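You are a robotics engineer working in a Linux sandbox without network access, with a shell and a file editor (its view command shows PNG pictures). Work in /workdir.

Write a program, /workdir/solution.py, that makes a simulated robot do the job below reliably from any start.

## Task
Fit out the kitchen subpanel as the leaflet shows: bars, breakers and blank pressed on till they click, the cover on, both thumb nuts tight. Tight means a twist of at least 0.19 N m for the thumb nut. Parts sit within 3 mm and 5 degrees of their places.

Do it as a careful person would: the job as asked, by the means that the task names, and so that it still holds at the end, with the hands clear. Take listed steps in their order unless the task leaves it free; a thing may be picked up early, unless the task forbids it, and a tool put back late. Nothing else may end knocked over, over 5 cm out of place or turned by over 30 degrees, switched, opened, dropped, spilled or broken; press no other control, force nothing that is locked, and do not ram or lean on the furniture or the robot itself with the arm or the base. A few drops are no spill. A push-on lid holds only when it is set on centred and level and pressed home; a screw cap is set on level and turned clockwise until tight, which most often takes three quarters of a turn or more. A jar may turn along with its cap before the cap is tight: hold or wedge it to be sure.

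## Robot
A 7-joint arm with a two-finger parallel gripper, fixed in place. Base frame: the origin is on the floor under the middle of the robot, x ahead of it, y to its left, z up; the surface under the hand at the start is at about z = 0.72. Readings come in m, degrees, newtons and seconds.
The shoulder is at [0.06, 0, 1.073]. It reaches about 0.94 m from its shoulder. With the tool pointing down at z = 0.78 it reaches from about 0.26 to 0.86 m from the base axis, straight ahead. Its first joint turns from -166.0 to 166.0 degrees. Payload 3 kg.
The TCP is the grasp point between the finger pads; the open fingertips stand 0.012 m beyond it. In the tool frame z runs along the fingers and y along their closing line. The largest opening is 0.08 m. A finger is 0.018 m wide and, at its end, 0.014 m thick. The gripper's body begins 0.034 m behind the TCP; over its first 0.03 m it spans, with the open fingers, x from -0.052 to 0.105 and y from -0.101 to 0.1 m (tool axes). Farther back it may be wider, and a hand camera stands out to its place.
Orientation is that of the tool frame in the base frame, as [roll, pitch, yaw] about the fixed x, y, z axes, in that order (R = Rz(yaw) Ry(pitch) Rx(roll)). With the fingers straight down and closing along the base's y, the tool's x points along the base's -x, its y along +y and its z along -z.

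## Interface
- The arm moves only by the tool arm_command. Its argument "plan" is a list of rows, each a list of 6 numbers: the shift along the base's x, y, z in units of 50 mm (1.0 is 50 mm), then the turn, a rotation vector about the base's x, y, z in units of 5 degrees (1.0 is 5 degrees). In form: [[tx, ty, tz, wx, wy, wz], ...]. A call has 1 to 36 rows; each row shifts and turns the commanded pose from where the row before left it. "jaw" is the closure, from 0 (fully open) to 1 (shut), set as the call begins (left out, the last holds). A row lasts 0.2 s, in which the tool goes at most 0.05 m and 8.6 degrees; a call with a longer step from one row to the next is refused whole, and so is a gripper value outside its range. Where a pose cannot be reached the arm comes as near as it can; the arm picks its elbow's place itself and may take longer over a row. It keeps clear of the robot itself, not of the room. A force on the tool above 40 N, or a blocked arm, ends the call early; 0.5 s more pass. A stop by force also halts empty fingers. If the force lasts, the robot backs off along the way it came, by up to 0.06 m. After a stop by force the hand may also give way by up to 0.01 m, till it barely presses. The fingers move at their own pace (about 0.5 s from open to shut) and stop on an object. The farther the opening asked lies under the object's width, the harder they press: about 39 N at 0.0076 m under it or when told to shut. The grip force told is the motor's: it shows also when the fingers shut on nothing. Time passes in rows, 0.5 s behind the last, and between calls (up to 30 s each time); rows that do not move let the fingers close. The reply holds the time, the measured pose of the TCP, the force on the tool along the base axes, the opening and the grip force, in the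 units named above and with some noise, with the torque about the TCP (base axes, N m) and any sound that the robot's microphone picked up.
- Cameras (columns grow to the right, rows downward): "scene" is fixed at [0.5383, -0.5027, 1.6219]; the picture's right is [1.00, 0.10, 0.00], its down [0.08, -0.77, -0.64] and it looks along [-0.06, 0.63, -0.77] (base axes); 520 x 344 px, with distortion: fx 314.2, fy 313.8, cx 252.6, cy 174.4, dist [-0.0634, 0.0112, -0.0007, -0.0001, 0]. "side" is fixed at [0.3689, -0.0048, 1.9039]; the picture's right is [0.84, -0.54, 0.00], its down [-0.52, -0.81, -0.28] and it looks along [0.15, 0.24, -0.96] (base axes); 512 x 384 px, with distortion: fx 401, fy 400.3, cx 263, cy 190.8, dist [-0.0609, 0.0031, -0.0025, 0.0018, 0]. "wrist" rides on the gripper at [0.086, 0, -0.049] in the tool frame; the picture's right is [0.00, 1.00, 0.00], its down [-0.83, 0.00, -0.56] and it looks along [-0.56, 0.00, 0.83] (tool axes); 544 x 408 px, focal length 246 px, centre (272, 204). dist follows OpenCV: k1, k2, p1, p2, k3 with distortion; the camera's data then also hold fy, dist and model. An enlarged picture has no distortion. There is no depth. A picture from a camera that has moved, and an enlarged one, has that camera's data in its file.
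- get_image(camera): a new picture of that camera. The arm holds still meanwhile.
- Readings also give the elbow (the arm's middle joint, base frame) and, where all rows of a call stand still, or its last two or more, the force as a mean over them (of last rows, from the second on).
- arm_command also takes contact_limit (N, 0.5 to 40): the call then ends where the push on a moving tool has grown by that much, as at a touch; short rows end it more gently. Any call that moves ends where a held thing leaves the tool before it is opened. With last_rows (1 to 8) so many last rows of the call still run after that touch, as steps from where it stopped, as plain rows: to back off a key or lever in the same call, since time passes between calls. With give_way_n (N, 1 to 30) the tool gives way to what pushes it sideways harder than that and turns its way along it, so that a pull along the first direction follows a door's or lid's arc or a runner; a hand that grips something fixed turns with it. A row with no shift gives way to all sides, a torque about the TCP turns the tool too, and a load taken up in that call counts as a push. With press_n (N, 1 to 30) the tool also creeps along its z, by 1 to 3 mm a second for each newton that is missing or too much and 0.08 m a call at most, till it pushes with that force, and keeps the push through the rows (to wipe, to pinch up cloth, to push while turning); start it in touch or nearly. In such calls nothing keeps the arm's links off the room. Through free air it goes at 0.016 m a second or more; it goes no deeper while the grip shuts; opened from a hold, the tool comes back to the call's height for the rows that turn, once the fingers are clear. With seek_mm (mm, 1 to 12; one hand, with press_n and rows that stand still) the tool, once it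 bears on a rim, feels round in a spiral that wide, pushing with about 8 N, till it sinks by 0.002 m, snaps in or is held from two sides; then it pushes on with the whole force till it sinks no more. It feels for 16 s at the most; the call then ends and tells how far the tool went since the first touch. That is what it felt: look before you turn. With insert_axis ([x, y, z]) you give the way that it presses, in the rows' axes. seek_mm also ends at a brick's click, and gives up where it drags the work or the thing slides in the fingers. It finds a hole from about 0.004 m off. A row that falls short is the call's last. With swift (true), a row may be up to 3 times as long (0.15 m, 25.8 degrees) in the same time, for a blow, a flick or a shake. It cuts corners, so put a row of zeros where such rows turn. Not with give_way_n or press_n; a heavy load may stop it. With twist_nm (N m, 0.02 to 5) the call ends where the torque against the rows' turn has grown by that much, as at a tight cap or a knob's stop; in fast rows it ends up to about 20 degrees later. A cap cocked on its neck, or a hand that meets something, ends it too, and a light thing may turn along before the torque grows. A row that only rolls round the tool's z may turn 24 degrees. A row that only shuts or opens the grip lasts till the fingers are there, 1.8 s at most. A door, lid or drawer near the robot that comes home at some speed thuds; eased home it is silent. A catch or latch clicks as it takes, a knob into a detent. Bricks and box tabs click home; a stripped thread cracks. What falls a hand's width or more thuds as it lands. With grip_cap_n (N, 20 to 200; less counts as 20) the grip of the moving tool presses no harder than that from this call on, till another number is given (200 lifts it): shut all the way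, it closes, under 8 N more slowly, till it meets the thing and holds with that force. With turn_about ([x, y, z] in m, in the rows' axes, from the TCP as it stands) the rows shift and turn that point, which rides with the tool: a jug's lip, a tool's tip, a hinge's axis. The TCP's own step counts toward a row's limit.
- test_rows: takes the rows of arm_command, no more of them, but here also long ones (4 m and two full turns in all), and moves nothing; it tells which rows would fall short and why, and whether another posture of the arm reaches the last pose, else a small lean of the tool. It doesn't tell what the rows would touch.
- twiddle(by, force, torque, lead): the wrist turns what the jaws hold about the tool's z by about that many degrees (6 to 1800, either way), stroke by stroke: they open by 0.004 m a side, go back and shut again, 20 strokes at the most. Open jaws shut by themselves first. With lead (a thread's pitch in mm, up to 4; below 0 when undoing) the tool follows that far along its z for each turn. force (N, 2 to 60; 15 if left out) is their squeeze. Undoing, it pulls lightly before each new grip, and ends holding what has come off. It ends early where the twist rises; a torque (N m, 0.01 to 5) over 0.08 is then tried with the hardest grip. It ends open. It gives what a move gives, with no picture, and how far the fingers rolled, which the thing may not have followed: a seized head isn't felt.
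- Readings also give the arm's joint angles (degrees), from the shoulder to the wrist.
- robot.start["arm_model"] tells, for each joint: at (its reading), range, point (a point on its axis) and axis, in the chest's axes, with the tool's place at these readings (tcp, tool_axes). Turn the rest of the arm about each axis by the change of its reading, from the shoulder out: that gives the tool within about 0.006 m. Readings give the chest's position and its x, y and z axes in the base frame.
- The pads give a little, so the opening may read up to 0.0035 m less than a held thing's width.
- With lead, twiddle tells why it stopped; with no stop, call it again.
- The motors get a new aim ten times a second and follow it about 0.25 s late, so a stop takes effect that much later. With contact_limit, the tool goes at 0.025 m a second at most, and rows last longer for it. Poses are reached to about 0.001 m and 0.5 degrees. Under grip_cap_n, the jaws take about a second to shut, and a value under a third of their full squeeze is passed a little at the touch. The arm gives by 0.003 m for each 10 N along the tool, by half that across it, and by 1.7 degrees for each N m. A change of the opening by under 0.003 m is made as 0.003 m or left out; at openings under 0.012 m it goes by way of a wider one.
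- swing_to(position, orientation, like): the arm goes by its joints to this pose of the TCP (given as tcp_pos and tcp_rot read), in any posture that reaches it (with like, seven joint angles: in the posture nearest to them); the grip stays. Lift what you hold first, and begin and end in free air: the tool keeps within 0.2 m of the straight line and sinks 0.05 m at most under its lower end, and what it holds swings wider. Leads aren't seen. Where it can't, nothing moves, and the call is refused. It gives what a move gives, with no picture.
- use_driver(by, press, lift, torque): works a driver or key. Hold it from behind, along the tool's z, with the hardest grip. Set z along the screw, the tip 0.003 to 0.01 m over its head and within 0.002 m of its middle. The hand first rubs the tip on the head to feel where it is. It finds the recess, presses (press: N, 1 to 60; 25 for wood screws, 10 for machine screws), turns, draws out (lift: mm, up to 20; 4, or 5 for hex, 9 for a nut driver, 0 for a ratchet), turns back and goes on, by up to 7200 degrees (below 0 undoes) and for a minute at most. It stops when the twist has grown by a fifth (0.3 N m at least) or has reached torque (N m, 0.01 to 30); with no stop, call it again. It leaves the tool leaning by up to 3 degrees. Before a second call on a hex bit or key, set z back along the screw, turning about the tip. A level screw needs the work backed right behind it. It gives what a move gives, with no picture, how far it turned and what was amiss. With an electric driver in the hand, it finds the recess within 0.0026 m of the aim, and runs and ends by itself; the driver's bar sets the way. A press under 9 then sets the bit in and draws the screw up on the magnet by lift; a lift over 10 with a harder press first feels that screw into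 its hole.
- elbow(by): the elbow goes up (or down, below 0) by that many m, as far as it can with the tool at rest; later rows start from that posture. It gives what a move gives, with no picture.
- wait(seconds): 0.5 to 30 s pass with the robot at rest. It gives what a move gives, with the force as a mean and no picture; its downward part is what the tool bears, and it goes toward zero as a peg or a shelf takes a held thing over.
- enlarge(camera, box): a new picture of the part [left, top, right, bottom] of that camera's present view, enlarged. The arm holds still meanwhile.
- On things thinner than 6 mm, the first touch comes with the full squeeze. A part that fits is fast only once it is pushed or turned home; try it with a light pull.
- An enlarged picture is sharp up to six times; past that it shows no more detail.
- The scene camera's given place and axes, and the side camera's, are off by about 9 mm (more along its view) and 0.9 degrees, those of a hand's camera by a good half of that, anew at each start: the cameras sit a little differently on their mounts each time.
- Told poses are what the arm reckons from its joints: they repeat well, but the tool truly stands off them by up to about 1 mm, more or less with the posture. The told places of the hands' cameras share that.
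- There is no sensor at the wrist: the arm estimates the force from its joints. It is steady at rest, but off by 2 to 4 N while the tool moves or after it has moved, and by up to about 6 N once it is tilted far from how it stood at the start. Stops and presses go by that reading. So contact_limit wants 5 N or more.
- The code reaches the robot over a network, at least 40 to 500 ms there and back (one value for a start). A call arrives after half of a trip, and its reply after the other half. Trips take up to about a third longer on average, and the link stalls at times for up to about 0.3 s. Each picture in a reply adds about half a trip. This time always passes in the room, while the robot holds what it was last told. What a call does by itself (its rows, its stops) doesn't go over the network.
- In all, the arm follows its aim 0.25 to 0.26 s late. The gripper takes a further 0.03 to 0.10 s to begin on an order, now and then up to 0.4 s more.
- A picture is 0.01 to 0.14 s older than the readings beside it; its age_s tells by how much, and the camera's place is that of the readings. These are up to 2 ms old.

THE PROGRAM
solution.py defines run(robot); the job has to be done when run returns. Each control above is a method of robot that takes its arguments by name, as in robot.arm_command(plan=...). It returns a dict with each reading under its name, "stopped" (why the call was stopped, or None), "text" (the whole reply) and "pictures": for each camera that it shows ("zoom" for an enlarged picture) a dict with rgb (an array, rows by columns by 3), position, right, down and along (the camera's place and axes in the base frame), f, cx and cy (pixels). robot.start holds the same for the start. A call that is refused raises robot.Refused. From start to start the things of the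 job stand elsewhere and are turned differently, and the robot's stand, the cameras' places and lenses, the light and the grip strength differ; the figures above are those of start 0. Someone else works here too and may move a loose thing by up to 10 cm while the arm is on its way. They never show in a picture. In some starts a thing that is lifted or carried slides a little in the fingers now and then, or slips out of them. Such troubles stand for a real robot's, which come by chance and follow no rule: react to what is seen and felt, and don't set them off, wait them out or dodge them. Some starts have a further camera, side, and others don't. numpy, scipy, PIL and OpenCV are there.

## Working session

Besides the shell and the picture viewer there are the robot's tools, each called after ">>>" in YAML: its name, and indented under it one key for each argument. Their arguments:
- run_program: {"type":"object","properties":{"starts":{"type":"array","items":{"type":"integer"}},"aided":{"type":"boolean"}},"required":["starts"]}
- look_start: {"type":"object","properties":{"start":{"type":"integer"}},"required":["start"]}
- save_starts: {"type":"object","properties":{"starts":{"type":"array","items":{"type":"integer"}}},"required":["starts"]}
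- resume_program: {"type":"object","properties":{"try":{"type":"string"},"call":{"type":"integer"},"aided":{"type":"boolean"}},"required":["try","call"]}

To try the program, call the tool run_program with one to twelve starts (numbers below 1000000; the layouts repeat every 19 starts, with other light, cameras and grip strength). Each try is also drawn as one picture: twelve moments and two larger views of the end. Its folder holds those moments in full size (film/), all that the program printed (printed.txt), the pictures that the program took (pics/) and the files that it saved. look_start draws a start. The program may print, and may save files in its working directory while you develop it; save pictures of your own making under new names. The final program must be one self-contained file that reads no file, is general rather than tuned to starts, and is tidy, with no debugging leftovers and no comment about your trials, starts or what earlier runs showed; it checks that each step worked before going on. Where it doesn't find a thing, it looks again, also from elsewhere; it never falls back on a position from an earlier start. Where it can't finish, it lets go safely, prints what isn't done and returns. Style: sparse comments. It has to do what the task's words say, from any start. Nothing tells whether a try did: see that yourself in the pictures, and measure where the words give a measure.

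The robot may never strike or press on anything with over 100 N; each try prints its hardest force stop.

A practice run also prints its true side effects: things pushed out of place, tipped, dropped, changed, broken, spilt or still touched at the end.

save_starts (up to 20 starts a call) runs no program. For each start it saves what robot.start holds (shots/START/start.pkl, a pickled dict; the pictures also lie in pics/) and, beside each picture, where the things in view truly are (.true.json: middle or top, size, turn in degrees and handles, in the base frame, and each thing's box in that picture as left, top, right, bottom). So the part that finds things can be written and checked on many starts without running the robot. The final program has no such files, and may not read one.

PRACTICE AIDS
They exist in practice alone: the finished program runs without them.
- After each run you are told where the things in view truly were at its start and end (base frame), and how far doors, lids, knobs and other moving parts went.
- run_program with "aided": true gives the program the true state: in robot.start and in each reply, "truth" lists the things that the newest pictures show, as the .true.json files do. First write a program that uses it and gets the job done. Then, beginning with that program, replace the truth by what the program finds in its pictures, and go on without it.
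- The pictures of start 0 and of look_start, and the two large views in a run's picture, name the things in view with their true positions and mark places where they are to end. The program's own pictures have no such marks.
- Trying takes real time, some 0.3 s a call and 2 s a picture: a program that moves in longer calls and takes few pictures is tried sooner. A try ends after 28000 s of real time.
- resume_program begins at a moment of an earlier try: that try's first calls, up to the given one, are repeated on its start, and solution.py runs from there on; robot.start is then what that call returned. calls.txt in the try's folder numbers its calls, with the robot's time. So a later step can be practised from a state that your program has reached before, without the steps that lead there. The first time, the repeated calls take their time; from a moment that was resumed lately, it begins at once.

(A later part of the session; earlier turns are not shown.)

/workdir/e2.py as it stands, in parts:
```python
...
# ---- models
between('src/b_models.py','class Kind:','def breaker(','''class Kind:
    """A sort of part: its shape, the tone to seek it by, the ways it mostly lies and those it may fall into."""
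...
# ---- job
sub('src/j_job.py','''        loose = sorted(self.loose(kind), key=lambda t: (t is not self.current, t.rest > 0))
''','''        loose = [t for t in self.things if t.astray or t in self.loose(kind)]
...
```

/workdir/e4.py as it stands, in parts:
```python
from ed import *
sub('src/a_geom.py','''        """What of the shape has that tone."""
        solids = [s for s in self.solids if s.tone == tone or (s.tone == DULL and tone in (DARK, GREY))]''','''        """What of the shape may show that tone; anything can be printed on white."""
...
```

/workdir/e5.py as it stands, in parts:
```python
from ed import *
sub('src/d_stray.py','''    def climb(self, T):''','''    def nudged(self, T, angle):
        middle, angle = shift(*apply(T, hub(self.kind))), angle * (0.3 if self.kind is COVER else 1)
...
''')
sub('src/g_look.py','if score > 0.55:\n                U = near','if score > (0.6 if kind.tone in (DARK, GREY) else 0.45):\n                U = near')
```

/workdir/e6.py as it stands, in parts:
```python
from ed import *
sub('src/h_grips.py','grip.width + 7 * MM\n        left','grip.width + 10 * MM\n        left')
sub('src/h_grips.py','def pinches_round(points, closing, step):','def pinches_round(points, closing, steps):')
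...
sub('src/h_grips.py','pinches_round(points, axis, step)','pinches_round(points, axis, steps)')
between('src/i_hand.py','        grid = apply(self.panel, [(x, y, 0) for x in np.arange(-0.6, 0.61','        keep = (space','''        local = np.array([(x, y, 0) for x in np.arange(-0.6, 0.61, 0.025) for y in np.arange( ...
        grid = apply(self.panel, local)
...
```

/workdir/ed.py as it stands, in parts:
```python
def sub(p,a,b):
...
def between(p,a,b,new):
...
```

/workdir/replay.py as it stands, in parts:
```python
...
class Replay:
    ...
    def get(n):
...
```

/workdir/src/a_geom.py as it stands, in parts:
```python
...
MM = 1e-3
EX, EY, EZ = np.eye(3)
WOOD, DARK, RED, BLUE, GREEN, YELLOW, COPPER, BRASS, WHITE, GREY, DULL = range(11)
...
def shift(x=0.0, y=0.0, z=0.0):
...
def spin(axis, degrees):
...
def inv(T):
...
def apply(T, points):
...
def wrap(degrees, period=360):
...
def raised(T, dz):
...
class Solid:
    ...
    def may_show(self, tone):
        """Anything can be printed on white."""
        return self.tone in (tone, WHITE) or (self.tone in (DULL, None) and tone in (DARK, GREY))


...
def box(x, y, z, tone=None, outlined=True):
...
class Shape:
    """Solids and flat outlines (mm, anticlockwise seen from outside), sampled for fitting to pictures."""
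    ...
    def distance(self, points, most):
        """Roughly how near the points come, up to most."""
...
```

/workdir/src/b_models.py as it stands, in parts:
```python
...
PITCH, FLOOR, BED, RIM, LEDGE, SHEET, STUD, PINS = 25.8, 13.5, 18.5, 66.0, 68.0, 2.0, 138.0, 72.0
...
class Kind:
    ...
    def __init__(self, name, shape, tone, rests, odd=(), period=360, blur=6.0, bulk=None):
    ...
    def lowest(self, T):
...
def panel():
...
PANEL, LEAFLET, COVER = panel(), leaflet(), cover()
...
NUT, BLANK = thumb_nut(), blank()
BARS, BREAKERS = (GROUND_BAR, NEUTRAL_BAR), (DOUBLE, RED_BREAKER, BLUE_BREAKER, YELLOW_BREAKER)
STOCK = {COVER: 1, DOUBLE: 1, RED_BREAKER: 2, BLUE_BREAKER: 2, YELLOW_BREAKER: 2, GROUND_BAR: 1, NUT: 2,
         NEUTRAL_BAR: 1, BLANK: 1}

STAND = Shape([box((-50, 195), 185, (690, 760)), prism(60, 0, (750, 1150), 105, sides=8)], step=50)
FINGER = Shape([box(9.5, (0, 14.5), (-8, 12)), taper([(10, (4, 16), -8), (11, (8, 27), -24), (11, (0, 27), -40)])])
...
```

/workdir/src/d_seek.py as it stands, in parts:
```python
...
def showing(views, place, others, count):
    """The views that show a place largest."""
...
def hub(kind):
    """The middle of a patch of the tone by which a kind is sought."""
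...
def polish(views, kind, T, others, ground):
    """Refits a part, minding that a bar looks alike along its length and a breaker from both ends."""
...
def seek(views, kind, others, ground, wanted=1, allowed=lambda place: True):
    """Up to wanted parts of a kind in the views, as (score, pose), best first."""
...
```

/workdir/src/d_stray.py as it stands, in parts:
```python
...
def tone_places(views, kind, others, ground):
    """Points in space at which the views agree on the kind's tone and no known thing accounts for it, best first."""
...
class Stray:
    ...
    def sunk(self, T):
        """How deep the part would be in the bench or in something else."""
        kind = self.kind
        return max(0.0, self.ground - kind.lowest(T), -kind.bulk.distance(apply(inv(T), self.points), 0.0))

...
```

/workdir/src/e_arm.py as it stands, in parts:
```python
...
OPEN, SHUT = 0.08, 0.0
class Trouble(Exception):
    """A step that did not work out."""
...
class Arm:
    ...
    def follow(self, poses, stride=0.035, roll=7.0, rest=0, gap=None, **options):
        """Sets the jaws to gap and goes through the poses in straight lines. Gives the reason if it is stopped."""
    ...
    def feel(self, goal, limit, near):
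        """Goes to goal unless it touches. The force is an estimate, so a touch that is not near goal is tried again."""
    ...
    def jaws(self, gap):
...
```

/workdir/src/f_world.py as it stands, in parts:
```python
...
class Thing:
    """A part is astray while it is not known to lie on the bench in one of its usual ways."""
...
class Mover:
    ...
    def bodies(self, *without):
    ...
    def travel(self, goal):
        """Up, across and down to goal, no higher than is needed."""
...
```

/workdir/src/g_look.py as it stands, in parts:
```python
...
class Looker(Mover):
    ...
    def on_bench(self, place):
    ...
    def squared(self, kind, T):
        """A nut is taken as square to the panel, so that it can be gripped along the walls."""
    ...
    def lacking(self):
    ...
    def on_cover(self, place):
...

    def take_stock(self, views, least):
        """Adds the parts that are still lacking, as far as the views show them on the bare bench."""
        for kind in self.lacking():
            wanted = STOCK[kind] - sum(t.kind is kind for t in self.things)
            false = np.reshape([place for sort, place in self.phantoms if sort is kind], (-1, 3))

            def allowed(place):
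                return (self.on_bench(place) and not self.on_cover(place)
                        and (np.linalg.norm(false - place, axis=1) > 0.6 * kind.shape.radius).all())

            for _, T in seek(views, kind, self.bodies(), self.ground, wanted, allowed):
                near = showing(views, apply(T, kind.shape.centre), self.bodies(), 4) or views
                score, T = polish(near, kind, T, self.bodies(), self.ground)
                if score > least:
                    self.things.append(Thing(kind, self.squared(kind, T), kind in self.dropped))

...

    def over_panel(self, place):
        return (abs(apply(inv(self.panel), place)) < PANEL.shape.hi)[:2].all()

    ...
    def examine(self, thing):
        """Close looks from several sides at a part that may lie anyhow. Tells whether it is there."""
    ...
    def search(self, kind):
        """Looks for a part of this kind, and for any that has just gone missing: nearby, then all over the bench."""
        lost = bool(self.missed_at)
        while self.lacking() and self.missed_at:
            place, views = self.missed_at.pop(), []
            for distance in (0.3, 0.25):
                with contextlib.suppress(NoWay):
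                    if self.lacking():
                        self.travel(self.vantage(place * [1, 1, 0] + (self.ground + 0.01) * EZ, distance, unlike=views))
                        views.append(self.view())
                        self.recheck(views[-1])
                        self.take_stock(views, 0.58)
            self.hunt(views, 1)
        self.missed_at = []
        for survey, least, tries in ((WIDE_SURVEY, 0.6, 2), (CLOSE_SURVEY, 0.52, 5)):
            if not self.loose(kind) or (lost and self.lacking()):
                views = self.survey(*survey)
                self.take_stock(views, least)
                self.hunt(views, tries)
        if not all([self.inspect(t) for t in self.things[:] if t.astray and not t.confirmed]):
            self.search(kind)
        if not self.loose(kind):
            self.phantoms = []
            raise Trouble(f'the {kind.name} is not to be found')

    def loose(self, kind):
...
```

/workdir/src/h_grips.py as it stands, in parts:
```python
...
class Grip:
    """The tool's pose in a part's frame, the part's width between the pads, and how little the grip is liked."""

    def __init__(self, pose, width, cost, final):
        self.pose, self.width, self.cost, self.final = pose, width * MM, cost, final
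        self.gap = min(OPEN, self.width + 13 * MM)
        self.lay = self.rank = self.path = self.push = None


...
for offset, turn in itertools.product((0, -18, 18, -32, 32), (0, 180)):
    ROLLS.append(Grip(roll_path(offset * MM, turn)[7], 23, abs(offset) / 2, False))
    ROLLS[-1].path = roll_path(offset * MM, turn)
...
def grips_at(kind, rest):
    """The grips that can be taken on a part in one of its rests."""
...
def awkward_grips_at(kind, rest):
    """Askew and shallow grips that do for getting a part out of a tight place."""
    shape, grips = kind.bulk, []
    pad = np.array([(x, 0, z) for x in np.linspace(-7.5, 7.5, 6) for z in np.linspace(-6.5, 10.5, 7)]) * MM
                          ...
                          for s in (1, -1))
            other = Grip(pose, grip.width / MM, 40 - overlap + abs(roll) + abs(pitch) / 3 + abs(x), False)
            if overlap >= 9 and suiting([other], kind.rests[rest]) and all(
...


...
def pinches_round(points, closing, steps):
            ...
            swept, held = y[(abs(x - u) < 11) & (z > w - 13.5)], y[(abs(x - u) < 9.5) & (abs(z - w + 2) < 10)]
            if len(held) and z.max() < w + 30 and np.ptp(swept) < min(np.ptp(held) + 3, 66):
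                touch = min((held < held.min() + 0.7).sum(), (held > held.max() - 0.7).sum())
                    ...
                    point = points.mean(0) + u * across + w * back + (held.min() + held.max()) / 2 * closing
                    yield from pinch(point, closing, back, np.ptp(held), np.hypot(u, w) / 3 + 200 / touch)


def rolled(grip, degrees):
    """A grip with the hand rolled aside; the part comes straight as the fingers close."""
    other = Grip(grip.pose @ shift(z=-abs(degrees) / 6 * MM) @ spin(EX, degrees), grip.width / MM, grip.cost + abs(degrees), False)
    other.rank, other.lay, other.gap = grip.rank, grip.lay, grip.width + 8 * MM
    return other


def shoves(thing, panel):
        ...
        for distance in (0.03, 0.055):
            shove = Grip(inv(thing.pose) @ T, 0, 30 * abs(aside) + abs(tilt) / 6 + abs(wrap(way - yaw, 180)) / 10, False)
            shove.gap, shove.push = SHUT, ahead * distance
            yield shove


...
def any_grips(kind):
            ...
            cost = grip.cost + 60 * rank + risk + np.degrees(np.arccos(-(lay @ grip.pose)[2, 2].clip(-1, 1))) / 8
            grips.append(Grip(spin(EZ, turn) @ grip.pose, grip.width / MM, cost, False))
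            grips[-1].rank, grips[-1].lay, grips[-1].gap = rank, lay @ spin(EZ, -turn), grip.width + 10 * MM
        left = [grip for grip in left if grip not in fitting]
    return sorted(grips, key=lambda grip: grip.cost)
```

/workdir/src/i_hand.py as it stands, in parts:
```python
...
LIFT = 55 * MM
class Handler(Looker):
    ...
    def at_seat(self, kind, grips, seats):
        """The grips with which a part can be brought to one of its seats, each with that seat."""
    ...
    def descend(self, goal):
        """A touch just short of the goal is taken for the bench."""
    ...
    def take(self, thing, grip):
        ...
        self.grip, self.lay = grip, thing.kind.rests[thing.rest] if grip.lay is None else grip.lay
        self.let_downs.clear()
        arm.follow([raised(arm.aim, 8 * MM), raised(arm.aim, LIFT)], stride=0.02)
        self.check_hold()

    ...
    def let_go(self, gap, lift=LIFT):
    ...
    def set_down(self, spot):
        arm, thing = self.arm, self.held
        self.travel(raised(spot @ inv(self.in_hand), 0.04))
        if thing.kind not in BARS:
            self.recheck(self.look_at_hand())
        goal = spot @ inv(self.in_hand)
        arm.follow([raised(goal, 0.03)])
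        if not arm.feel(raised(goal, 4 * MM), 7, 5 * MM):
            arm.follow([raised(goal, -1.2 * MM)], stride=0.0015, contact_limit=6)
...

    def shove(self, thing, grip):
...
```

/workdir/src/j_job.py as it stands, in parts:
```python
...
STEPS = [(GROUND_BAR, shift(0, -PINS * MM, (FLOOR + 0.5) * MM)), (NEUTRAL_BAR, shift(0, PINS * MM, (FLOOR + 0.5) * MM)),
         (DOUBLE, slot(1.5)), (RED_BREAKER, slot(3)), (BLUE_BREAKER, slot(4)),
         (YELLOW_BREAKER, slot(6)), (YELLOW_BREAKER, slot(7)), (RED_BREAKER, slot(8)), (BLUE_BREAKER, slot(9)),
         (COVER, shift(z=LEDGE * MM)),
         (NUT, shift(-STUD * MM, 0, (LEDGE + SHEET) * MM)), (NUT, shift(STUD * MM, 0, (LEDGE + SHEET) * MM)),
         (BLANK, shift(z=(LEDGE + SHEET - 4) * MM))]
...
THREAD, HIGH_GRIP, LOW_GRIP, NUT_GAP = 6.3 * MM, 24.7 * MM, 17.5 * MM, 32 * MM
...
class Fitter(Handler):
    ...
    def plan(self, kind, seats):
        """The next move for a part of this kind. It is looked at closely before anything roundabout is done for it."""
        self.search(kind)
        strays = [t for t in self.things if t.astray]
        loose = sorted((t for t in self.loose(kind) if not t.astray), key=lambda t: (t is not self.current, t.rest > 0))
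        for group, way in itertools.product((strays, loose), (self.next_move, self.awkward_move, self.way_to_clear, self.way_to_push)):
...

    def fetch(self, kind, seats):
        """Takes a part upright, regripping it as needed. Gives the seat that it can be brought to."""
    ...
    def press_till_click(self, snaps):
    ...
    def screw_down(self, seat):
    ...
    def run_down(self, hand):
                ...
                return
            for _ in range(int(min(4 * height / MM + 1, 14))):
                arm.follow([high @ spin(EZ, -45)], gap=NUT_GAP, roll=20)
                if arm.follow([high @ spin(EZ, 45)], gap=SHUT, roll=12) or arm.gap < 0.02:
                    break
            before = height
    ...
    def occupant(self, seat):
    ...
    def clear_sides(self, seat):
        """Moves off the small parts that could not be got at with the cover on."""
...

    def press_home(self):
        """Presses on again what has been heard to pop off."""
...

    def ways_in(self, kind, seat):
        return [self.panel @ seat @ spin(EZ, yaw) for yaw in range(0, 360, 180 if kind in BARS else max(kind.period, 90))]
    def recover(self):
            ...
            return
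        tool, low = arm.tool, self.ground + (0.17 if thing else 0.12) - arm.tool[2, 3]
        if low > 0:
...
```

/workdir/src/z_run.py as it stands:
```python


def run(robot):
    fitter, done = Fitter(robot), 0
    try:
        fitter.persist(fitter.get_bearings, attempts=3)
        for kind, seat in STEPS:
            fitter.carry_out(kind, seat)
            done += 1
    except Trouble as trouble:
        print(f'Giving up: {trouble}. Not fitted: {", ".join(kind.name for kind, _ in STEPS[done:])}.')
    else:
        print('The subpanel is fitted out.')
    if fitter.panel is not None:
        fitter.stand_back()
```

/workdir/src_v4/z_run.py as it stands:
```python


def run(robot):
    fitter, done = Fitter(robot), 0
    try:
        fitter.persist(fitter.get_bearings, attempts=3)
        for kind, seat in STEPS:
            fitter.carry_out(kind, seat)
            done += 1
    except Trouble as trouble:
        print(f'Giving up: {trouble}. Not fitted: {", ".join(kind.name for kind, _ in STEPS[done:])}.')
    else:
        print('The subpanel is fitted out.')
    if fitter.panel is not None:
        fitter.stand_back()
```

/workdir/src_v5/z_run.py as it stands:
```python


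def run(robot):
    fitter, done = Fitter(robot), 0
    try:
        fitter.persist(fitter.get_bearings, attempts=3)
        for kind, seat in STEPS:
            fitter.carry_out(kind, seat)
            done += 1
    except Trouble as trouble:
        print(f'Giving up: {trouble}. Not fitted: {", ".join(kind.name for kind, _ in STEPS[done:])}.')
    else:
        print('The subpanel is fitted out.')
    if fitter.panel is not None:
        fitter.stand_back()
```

```bash
cd /workdir; f(){ grep -v "^  route\|^stock\|^ *File\|^    \|Traceback\|^$\|sight\|checkp\|stroke\|nut_height\|survey" runs/038_start$1/trace.txt | cut -c1-120 | uniq; }; f 4 | sed -n '/^blank/,$p' | head -34; echo; f 7 | sed -n '/^blank/,$p' | head -22; echo; f 10 | sed -n '/^blank/,$p' | head -60; grep -B12 -A6 "does not run down" runs/038_start10/trace.txt | cut -c1-120
```

```text
blank
  inspect True bla [-505. -144.] rest0 n1072
  take tilt 0 w 33.4 gap 33.4 grip 34.3 F -0.1 n1079
INJECT blank low [0. 0. 0.] n1082
  !! the blank slipped out n1085
  forget bla [ 0. -0.] rest0 n1086
  examine False bla [121.   8.] rest0 z 85 up [0. 0. 1.] astray True cpu 34 n1096
  examine True bla [-10.   0.] rest0 z 73 up [ 0.55 -0.03 -0.83] astray True cpu 33 n1124
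  way_back NONE n1124
  shove [-0.0019 -0.0299  0.    ] n1131
  examine False bla [18. -1.] rest0 z 73 up [ 0.55 -0.03 -0.83] astray True cpu 17 n1137
  forget bla [18. -1.] rest0 n1137
  inspect False bla [18. -1.] rest0 n1137
  examine False bla [-19. -33.] rest0 z 92 up [0. 0. 1.] astray True cpu 16 n1147
  examine False bla [-21. -30.] rest0 z 83 up [0. 0. 1.] astray True cpu 15 n1175
  examine False bla [ 15. -32.] rest0 z 81 up [0. 0. 1.] astray True cpu 29 n1181
  examine False bla [-4. 24.] rest0 z 79 up [0. 0. 1.] astray True cpu 1 n1244
  examine True bla [124.  16.] rest0 z 58 up [ 0.16 -0.15 -0.98] astray True cpu 15 n1250
  way_back NONE n1250
  !! the blank cannot be got at n1250
  examine False bla [124.  16.] rest0 z 58 up [ 0.16 -0.15 -0.98] astray True cpu 32 n1256
  forget bla [124.  16.] rest0 n1256
  inspect False bla [124.  16.] rest0 n1256
  examine False bla [18. -4.] rest0 z 97 up [0. 0. 1.] astray True cpu 18 n1266
  examine False bla [ -7. -25.] rest0 z 87 up [0. 0. 1.] astray True cpu 38 n1293
  examine False bla [-31. -33.] rest0 z 79 up [0. 0. 1.] astray True cpu 34 n1299
  examine False bla [-123.   13.] rest0 z 79 up [0. 0. 1.] astray True cpu 17 n1362
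  examine False bla [122.  11.] rest0 z 83 up [0. 0. 1.] astray True cpu 33 n1368
  examine False bla [-15. -30.] rest0 z 84 up [0. 0. 1.] astray True cpu 18 n1374
  examine False bla [-2.  2.] rest0 z 101 up [0. 0. 1.] astray True cpu 17 n1380
  examine False bla [ 3. 17.] rest0 z 81 up [0. 0. 1.] astray True cpu 18 n1386
GIVE UP

blank
  inspect True bla [-346.  258.] rest0 n1143
  take tilt 0 w 33.4 gap 33.3 grip 32.9 F 1.9 n1150
INJECT blank high [0. 0. 0.] n1154
  !! the blank slipped out n1157
  forget bla [ 0. -0.] rest0 n1158
  examine False bla [121.   8.] rest0 z 83 up [0. 0. 1.] astray True cpu 17 n1168
  examine False bla [-124.   12.] rest0 z 81 up [0. 0. 1.] astray True cpu 14 n1195
  examine True bla [119.   7.] rest0 z 60 up [0.12 0.18 0.98] astray True cpu 15 n1201
  way_back NONE n1201
  !! the blank cannot be got at n1201
  examine True bla [113.  -1.] rest0 z 58 up [ 0.86  0.17 -0.48] astray True cpu 16 n1207
  inspect True bla [113.  -1.] rest0 n1207
  way_back NONE n1207
  !! the blank cannot be got at n1207
  examine False bla [113.  -1.] rest0 z 58 up [ 0.86  0.17 -0.48] astray True cpu 14 n1213
  forget bla [113.  -1.] rest0 n1213
  inspect False bla [113.  -1.] rest0 n1213
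  examine False bla [ 25. -20.] rest0 z 109 up [0. 0. 1.] astray True cpu 0 n1223
  examine True bla [0. 0.] rest0 z 67 up [ 0.04 -0.01 -1.  ] astray True cpu 15 n1250
  way_back NONE n1250
  !! the blank cannot be got at n1250

blank
  inspect True bla [-340.   77.] rest0 n1253
  take tilt 0 w 33.4 gap 33.3 grip 33.8 F -0.3 n1260
INJECT blank off [ 82. -16.  41.] n1262
  !! the blank slipped out n1265
  forget bla [ 82. -16.] rest0 n1265
  examine False bla [123. -12.] rest0 z 83 up [0. 0. 1.] astray True cpu 13 n1275
  examine False bla [-16. -32.] rest0 z 80 up [0. 0. 1.] astray True cpu 31 n1303
  examine False bla [ 14. -38.] rest0 z 78 up [0. 0. 1.] astray True cpu 17 n1309
  examine True bla [125.  -3.] rest0 z 62 up [ 0.96 -0.09  0.25] astray True cpu 16 n1372
  way_back NONE n1372
  !! the blank cannot be got at n1372
  examine True bla [123.  12.] rest0 z 59 up [1.   0.06 0.02] astray True cpu 17 n1378
  inspect True bla [123.  12.] rest0 n1378
  way_back NONE n1378
  !! the blank cannot be got at n1378
  examine True bla [114.  11.] rest0 z 60 up [ 0.13 -0.12 -0.98] astray True cpu 16 n1384
  inspect True bla [114.  11.] rest0 n1384
  way_back NONE n1384
  !! the blank cannot be got at n1384
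  examine False bla [114.  11.] rest0 z 60 up [ 0.13 -0.12 -0.98] astray True cpu 29 n1390
  forget bla [114.  11.] rest0 n1390
  inspect False bla [114.  11.] rest0 n1390
  examine False bla [  48. -229.] rest0 z 11 up [-0.  0.  1.] astray True cpu 9 n1399
  forget bla [  48. -229.] rest0 n1399
  inspect False bla [  48. -229.] rest0 n1399
  examine False bla [  29. -134.] rest0 z 107 up [0. 0. 1.] astray True cpu 0 n1411
  examine False bla [-23. -33.] rest0 z 80 up [0. 0. 1.] astray True cpu 32 n1439
  examine False bla [122.  11.] rest0 z 84 up [0. 0. 1.] astray True cpu 22 n1445
  examine False bla [-10.  67.] rest0 z 79 up [0. 0. 1.] astray True cpu 17 n1509
  examine False bla [125.  16.] rest0 z 79 up [0. 0. 1.] astray True cpu 30 n1515
  examine True bla [-73.  25.] rest0 z 60 up [-0.89 -0.01 -0.45] astray True cpu 26 n1521
  way_back NONE n1521
  !! the blank cannot be got at n1521
  examine False bla [-73.  25.] rest0 z 60 up [-0.89 -0.01 -0.45] astray True cpu 28 n1528
  forget bla [-73.  25.] rest0 n1528
  inspect False bla [-73.  25.] rest0 n1528
  examine False bla [  2. -34.] rest0 z 90 up [0. 0. 1.] astray True cpu 33 n1538
  examine False bla [-19. -34.] rest0 z 80 up [0. 0. 1.] astray True cpu 35 n1566
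  examine False bla [121.  11.] rest0 z 84 up [0. 0. 1.] astray True cpu 31 n1572
  examine False bla [124.  14.] rest0 z 79 up [0. 0. 1.] astray True cpu 28 n1636
  examine False bla [-19.  66.] rest0 z 76 up [0. 0. 1.] astray True cpu 30 n1642
  examine False bla [ -16. -229.] rest0 z 59 up [0. 0. 1.] astray True cpu 16 n1649
  examine False bla [ -4. -33.] rest0 z 87 up [0. 0. 1.] astray True cpu 29 n1655
  examine False bla [-62.  50.] rest0 z 108 up [0. 0. 1.] astray True cpu 13 n1661
GIVE UP
  inspect True thu [-448.  -83.] rest0 n704
  take tilt 0 w 26.0 gap 25.6 grip 34.1 F -1.4 n711
  sight hand 1.00 [ 0.1 -0.   1.  -0.  -0.4 -0. ] panel 0.98 [0.1 0.4 0. ] n713
  sight hand 1.00 [ 0.1 -0.   1.1 -0.1 -0.4 -0. ] panel 0.98 [ 0.3  1.  -0. ] n715
  lower_to touch 2.8 n717
  press 8 z 815.7 F 7.54 snaps 9 pops 0 n719
  nut_height 6.0 n724
  nut_height 6.0 n754
  nut_height 5.9 n784
  nut_height 5.7 n814
  nut_height 5.6 n844
  nut_height 5.8 n874
  !! the nut does not run down n903
  nut_height 5.8 n908
  nut_height 2.5 n938
  nut_height -0.1 n960
  stroke [ 17   2 -10   9  15  -5  -3  20  27  19] [83 83 83 83 83 83 83 83 83 83] n972
  stroke [10 42 65 58 49 35 17 29 18 26] [ 6  3  6 10 16 19 22 22 22 19] n984
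  stroke [-1 23 65 76 73 68 47 46 36 23] [10  6  6 10 13 19 19 22 22 19] n996
```

```bash
cd /workdir && rm -rf src_v6 && cp -r src src_v6 && python3 - <<'E'
from ed import *
sub('src/b_models.py',"STAND = Shape(","""COVERED = Shape([box(155, y, (-60, SHEET)) for y in ((-110, -24), (24, 110))]
                + [box(x, 110, (-60, SHEET)) for x in ((-155, -14), (14, 155))], step=50)
STAND = Shape(""")
sub('src/a_geom.py','''        """Anything can be printed on white."""
        return self.tone in (tone, WHITE) or (self.tone in (DULL, None) and tone in (DARK, GREY))''','''        """Anything can be printed on white, and yellow may pass for brass."""
        return (self.tone in (tone, WHITE) or (self.tone, tone) == (YELLOW, BRASS)
                or (self.tone in (DULL, None) and tone in (DARK, GREY)))''')
sub('src/d_stray.py',"""        return max(0.0, self.ground - kind.lowest(T), -kind.bulk.distance(apply(inv(T), self.points), 0.0))""",
"""        under = [-COVERED.distance(apply(inv(U) @ T, kind.shape.corners), 0.0) for shape, U in self.others if shape is COVER.bulk]
        return max(0.0, self.ground - kind.lowest(T), -kind.bulk.distance(apply(inv(T), self.points), 0.0), *under)""")
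sub('src/h_grips.py',"min(np.ptp(held) + 3, 66):","min(np.ptp(held) + 3, 77):")
sub('src/h_grips.py',"np.hypot(u, w) / 3 + 200 / touch)","np.hypot(u, w) / 3 + 200 / touch + 25 * (np.ptp(held) > 70))")
sub('src/h_grips.py',"""            grips.append(Grip(spin(EZ, turn) @ grip.pose, grip.width / MM, cost, False))
            grips[-1].rank, grips[-1].lay, grips[-1].gap = rank, lay @ spin(EZ, -turn), grip.width + 10 * MM
""","""            grips.append(Grip(spin(EZ, turn) @ grip.pose, grip.width / MM, cost, play=10))
            grips[-1].rank, grips[-1].lay = rank, lay @ spin(EZ, -turn)
""")
sub('src/h_grips.py',"""    def __init__(self, pose, width, cost, final):
        self.pose, self.width, self.cost, self.final = pose, width * MM, cost, final
        self.gap = min(OPEN, self.width + 13 * MM)""","""    def __init__(self, pose, width, cost, final=False, play=13):
        self.pose, self.width, self.cost, self.final = pose, width * MM, cost, final
        self.gap = min(OPEN, self.width + play * MM)""")
sub('src/h_grips.py',"""grip.cost + abs(degrees), False)
    other.rank, other.lay, other.gap = grip.rank, grip.lay, grip.width + 8 * MM""","""grip.cost + abs(degrees), play=8)
    other.rank, other.lay = grip.rank, grip.lay""")
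sub('src/h_grips.py',"abs(offset) / 2, False))","abs(offset) / 2))")
sub('src/h_grips.py',"abs(pitch) / 3 + abs(x), False)","abs(pitch) / 3 + abs(x))")
sub('src/h_grips.py',"""abs(wrap(way - yaw, 180)) / 10, False)
            shove.gap, shove.push = SHUT, ahead * distance""","""abs(wrap(way - yaw, 180)) / 10, play=0)
            shove.push = ahead * distance""")
# hunt remembers false leads
between('src/g_look.py',"    def take_stock(self, views, least):","    def over_panel(self","""    def may_be_at(self, kind, place):
        return self.on_bench(place) and all(
            sort is not kind or np.linalg.norm(false - place) > 0.6 * kind.shape.radius for sort, false in self.phantoms)

    def take_stock(self, views, least):
        \"\"\"Adds the parts that are still lacking, as far as the views show them on the bare bench.\"\"\"
        for kind in self.lacking():
            wanted = STOCK[kind] - sum(t.kind is kind for t in self.things)
            for _, T in seek(views, kind, self.bodies(), self.ground, wanted, lambda p: self.may_be_at(kind, p) and not self.on_cover(p)):
                near = showing(views, apply(T, kind.shape.centre), self.bodies(), 4) or views
                score, T = polish(near, kind, T, self.bodies(), self.ground)
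                if score > least:
                    self.things.append(Thing(kind, self.squared(kind, T), kind in self.dropped))

    def hunt(self, views, tries):
        \"\"\"Follows up the tones of the lacking parts, wherever and however these may lie.\"\"\"
        for kind in self.lacking():
            places = [p for p in tone_places(views, kind, self.bodies(), self.ground) if self.may_be_at(kind, p)][:tries]
            for place in [self.panel[:3, 3]] * (kind in BARS and kind in self.dropped) + places:
                thing = Thing(kind, shift(*place - hub(kind)), True)
                with contextlib.suppress(NoWay):
                    if kind in self.lacking() and self.examine(thing):
                        self.things.append(thing)
                    elif kind in self.lacking():
                        self.phantoms.append((kind, place))

""")
sub('src/g_look.py',"            self.hunt(views, 1)\n","            self.hunt(views, 2)\n")
# gentle lift, higher approach
sub('src/i_hand.py',"""        self.let_downs.clear()
        arm.follow([raised(arm.aim, 8 * MM), raised(arm.aim, LIFT)], stride=0.02)
""","""        top = raised(arm.aim, LIFT)
        if thing.astray and arm.follow([raised(arm.aim, 0.025)], stride=0.003, contact_limit=20) and arm.gap > self.width - 3 * MM:
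            self.let_go(grip.gap)
            raise Trouble(f'the {thing.kind.name} is stuck')
        self.let_downs.clear()
        arm.follow([raised(arm.aim, 8 * MM), top], stride=0.02)
""")
sub('src/i_hand.py',"""        self.travel(raised(spot @ inv(self.in_hand), 0.04))
""","""        try:
            self.travel(raised(spot @ inv(self.in_hand), 0.075))
        except NoWay:
            self.travel(raised(spot @ inv(self.in_hand), 0.04))
""")
sub('src/i_hand.py',"""        arm.follow([raised(goal, 0.03)])
        if not arm.feel""","""        if not arm.feel""")
# job
sub('src/j_job.py',"""        self.search(kind)
        strays =""","""        self.search(kind)
        self.check_studs()
        strays =""")
sub('src/j_job.py',"""    def fetch(self, kind, seats):""","""    def check_studs(self):
        \"\"\"A nut that has fallen onto a stud is left there to be screwed down.\"\"\"
        for thing, seat in itertools.product(self.loose(NUT), [self.panel @ seat for kind, seat in STEPS if kind is NUT]):
            off = apply(inv(seat), thing.centre)
            if thing.confirmed and np.linalg.norm(off[:2]) < 4 * MM and off[2] < 19 * MM and abs(thing.pose[2, 2]) > 0.95:
                thing.pose, thing.astray, thing.fitted = seat, False, True
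                raise Trouble('the nut has fallen onto a stud')

    def fetch(self, kind, seats):""")
sub('src/j_job.py',"""            for _ in range(int(min(4 * height / MM + 1, 14))):
                arm.follow([high @ spin(EZ, -45)], gap=NUT_GAP, roll=20)
                if arm.follow([high @ spin(EZ, 45)], gap=SHUT, roll=12) or arm.gap < 0.02:
""","""            push = 1.5 * MM * (before - height < 0.5 * MM)
            for _ in range(int(min(4 * height / MM + 1, 14))):
                arm.follow([high @ spin(EZ, -45)], gap=NUT_GAP, roll=20)
                if arm.follow([raised(high, -push) @ spin(EZ, 45)], gap=SHUT, roll=12) or arm.gap < 0.02:
""")
between('src/j_job.py',"    def press_home(self):","    def ways_in(self","""    def press_again(self, kind, pose):
        \"\"\"Grips a part where it sits loose and presses it on. Tells whether it clicked.\"\"\"
        arm = self.arm
        *_, grip = self.at_seat(kind, [grip for grip in grips_at(kind, 0) if grip.final], [pose])
        goal = raised(pose @ grip.pose, (5 if kind in BREAKERS else 1) * MM)
        arm.jaws(grip.width + 8 * MM)
        self.travel(raised(goal, LIFT))
        self.descend(goal)
        arm.jaws(SHUT)
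        clicked = abs(arm.gap - grip.width) < 4 * MM and self.press_till_click(arm.snaps)
        self.let_go(grip.width + 8 * MM)
        return clicked

    def press_home(self):
        \"\"\"Presses on again what has been heard to pop off.\"\"\"
        arm, covered = self.arm, any(t.kind is COVER and t.fitted for t in self.things)
        kinds = BREAKERS + (BLANK,) + (() if covered else BARS)
        for thing in sorted(self.things, key=lambda t: np.linalg.norm(t.centre - arm.tool[:3, 3])):
            if arm.pops and thing.fitted and thing.kind in kinds:
                arm.pops -= self.press_again(thing.kind, thing.pose)
        arm.pops = 0

    def blank_fell_in(self, seat):
        \"\"\"Black on black, a blank that has fallen into its slot is told by feel. It is pressed home there.\"\"\"
        pose = self.panel @ seat
        if BLANK in self.lacking() and any(np.linalg.norm((place - pose[:3, 3])[:2]) < 0.04 for place in self.missed_at):
            with contextlib.suppress(Trouble):
                return self.press_again(BLANK, pose)
        return False

    def install(self, kind, seat):
        if kind is COVER:
            self.clear_sides(seat)
        if kind is BLANK and self.blank_fell_in(seat):
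            return
        if not (kind is NUT and self.occupant(seat)):
            put = {COVER: self.lay_on, NUT: self.start_nut}.get(kind, self.snap_in)
            put(self.fetch(kind, self.ways_in(kind, seat)))
        if kind is NUT:
            self.screw_down(seat)

""")
sub('src/j_job.py',"""        tool, low = arm.tool,""","""        for stray in self.things:
            stray.confirmed &= not stray.astray
        tool, low = arm.tool,""")
E
python3 t_box2.py 038_start1:361 037_start10:400 037_start13:308; cat t_ex.py
```

```text
038_start1:361 yellow breaker [19. -0. 39.] [[-0.0, -0.41, -0.91], [-0.19, 0.9, -0.4], [0.98, 0.17, -0.08]]
   next_move (np.int64(2), 156, 'w', 76, 'tcp', array([30.,  2., 54.]), 'z', array([-0.15,  0.12, -0.98]), None) 4.5
037_start10:400 blue breaker [-24.  46.  54.] [[-1.0, -0.01, 0.01], [-0.01, 0.99, -0.12], [-0.01, -0.12, -0.99]]
   next_move (np.int64(1), 100, 'w', 76, 'tcp', array([-16.,  49.,  81.]), 'z', array([-0.76, -0.08, -0.65]), None) 4.3
037_start13:308 red breaker [110. -70.  30.] [[0.0, 1.0, -0.01], [-0.13, 0.01, 0.99], [0.99, -0.0, 0.13]]
   next_move None 4.4
   awkward_move (np.int64(0), 46, 'w', 44, 'tcp', array([110., -44.,  51.]), 'z', array([ 0.23, -0.21, -0.95]), None) 5.9
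exec(open('/workdir/replay.py').read())
import sys
KINDS={k.name:k for k in list(STOCK)+[LEAFLET]}
def case(run,n):
    D=pickle.load(open(f'runs/{run}/ex_{n}.pkl','rb')); off=min(rl.log(run))-1
    L=rl.log(run); P=pics(run); ks=[m for m in sorted(L) if L[m][1] in('get_image','enlarge')]; P=P[len(P)-len(ks):] if len(P)>=len(ks) else P
    V=[]
    for m in [m for m in ks if m<=n][-3:]:
        r=[L[x][3] for x in sorted(L) if x<m and L[x][3]['t'] is not None][-1]
        v=View(picture(P[ks.index(m)]),frame(Rotation.from_euler('xyz',r['tcp_rot'],degrees=True).as_matrix(),r['tcp_pos']),r['finger_gap'],D['mount']); v.maps=tone_maps(v.rgb,D['wood']); V.append(v)
    others=[(PANEL.bulk,D['panel'])]+[(KINDS[k].bulk,T) for k,T,f in D['things']]
    return V,KINDS[D['kind']],D['place'],others,D['panel']
if __name__=='__main__':
  ims=[]
  for arg in sys.argv[1:]:
    run,ns=arg.split(':')
    for n in ns.split(','):
        V,kind,place,others,P=case(run,int(n)); g=P[2,3]; t=time.time()
        places=[p for p in tone_places(V,kind,others,g) if np.linalg.norm(p-place)<kind.shape.radius+.02]; T=None
        for p in places[:1]:
            sc,T=Stray(V,kind,others,g).best(p)
            print(n,kind.name,(apply(inv(P),p)*1e3).round(),round(sc,2),T is not None and (T[2,:3].round(2),'low %.1f'%((kind.lowest(T)-g)*1e3),overlaps(kind,T,others),'tones %.2f'%tones_fit(V,kind,T,others)[0],'like %.2f'%likeness(V,kind,T,others)[0]),round(time.time()-t))
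        if not places: print(n,'no places')
        ims+=[draw(v,[(kind.shape,T)] if T is not None else [],1) for v in V]+[tonepic(V[1])]
  mont(ims,'v/a.png',4,0.7)
```

```bash
cd /workdir && ls && wc -l src/*.py && cat build.sh && cat x_cfg.py && ls runs | tail -5
```

```text
__pycache__
a.txt
b.txt
bars.pkl
build.sh
cal0.pkl
devlib.py
devvis.py
dims.py
dims2.py
e1.py
e2.py
e3.py
e4.py
e5.py
e6.py
ed.py
exp1.py
exp2.py
exp3.py
exp4.py
lay
mont.py
pics
replay.py
rl.py
runs
shots
show.py
showc.py
showe.py
showp.py
showv.py
solution.py
src
src_v1
src_v2
src_v3
src_v4
src_v5
src_v6
start0
t1.py
t_any.py
t_b2.py
t_b3.py
t_b4.py
t_bar.py
t_bar2.py
t_blank.py
t_box.py
t_box2.py
t_c2.py
t_c3.py
t_c4.py
t_close.py
t_col.py
t_cov.py
t_cov2.py
t_ex.py
t_in.py
t_lea.py
t_lea2.py
t_lea3.py
t_lea4.py
t_m.py
t_n9.py
t_near.py
t_neu.py
t_nut.py
t_par.py
t_plan.py
t_route.py
t_seat.py
t_seek.py
t_slip.py
t_stab.py
t_stock.py
t_stock2.py
t_stud.py
t_way.py
t_why.py
t_x.py
tri.py
tri2.py
v
x_all.py
x_bar.py
x_cfg.py
x_col.py
x_cov.py
x_cov2.py
x_drop.py
x_e1.py
x_end.py
x_exa.py
x_ins.py
x_lib.py
x_nut.py
x_slip.py
x_survey.py
x_trace.py
   229 src/a_geom.py
   111 src/b_models.py
   166 src/c_fit.py
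   241 src/d_seek.py
   207 src/d_stray.py
   178 src/e_arm.py
   155 src/f_world.py
   296 src/g_look.py
   213 src/h_grips.py
   294 src/i_hand.py
   340 src/j_job.py
    15 src/z_run.py
  2445 total
#!/bin/bash
# usage: build.sh [tail.py]  -> solution.py
cd /workdir; cat src/[a-y]_*.py ${1:-src/z_run.py} ${@:2} > solution.py; python3 -m py_compile solution.py && wc -l solution.py

SEED,CHANCE,REPEAT=3,0.33,{'breaker':1,'nut':2,'blank':2,'cover':2}
038_start10
038_start13
038_start4
038_start7
038_start8
```

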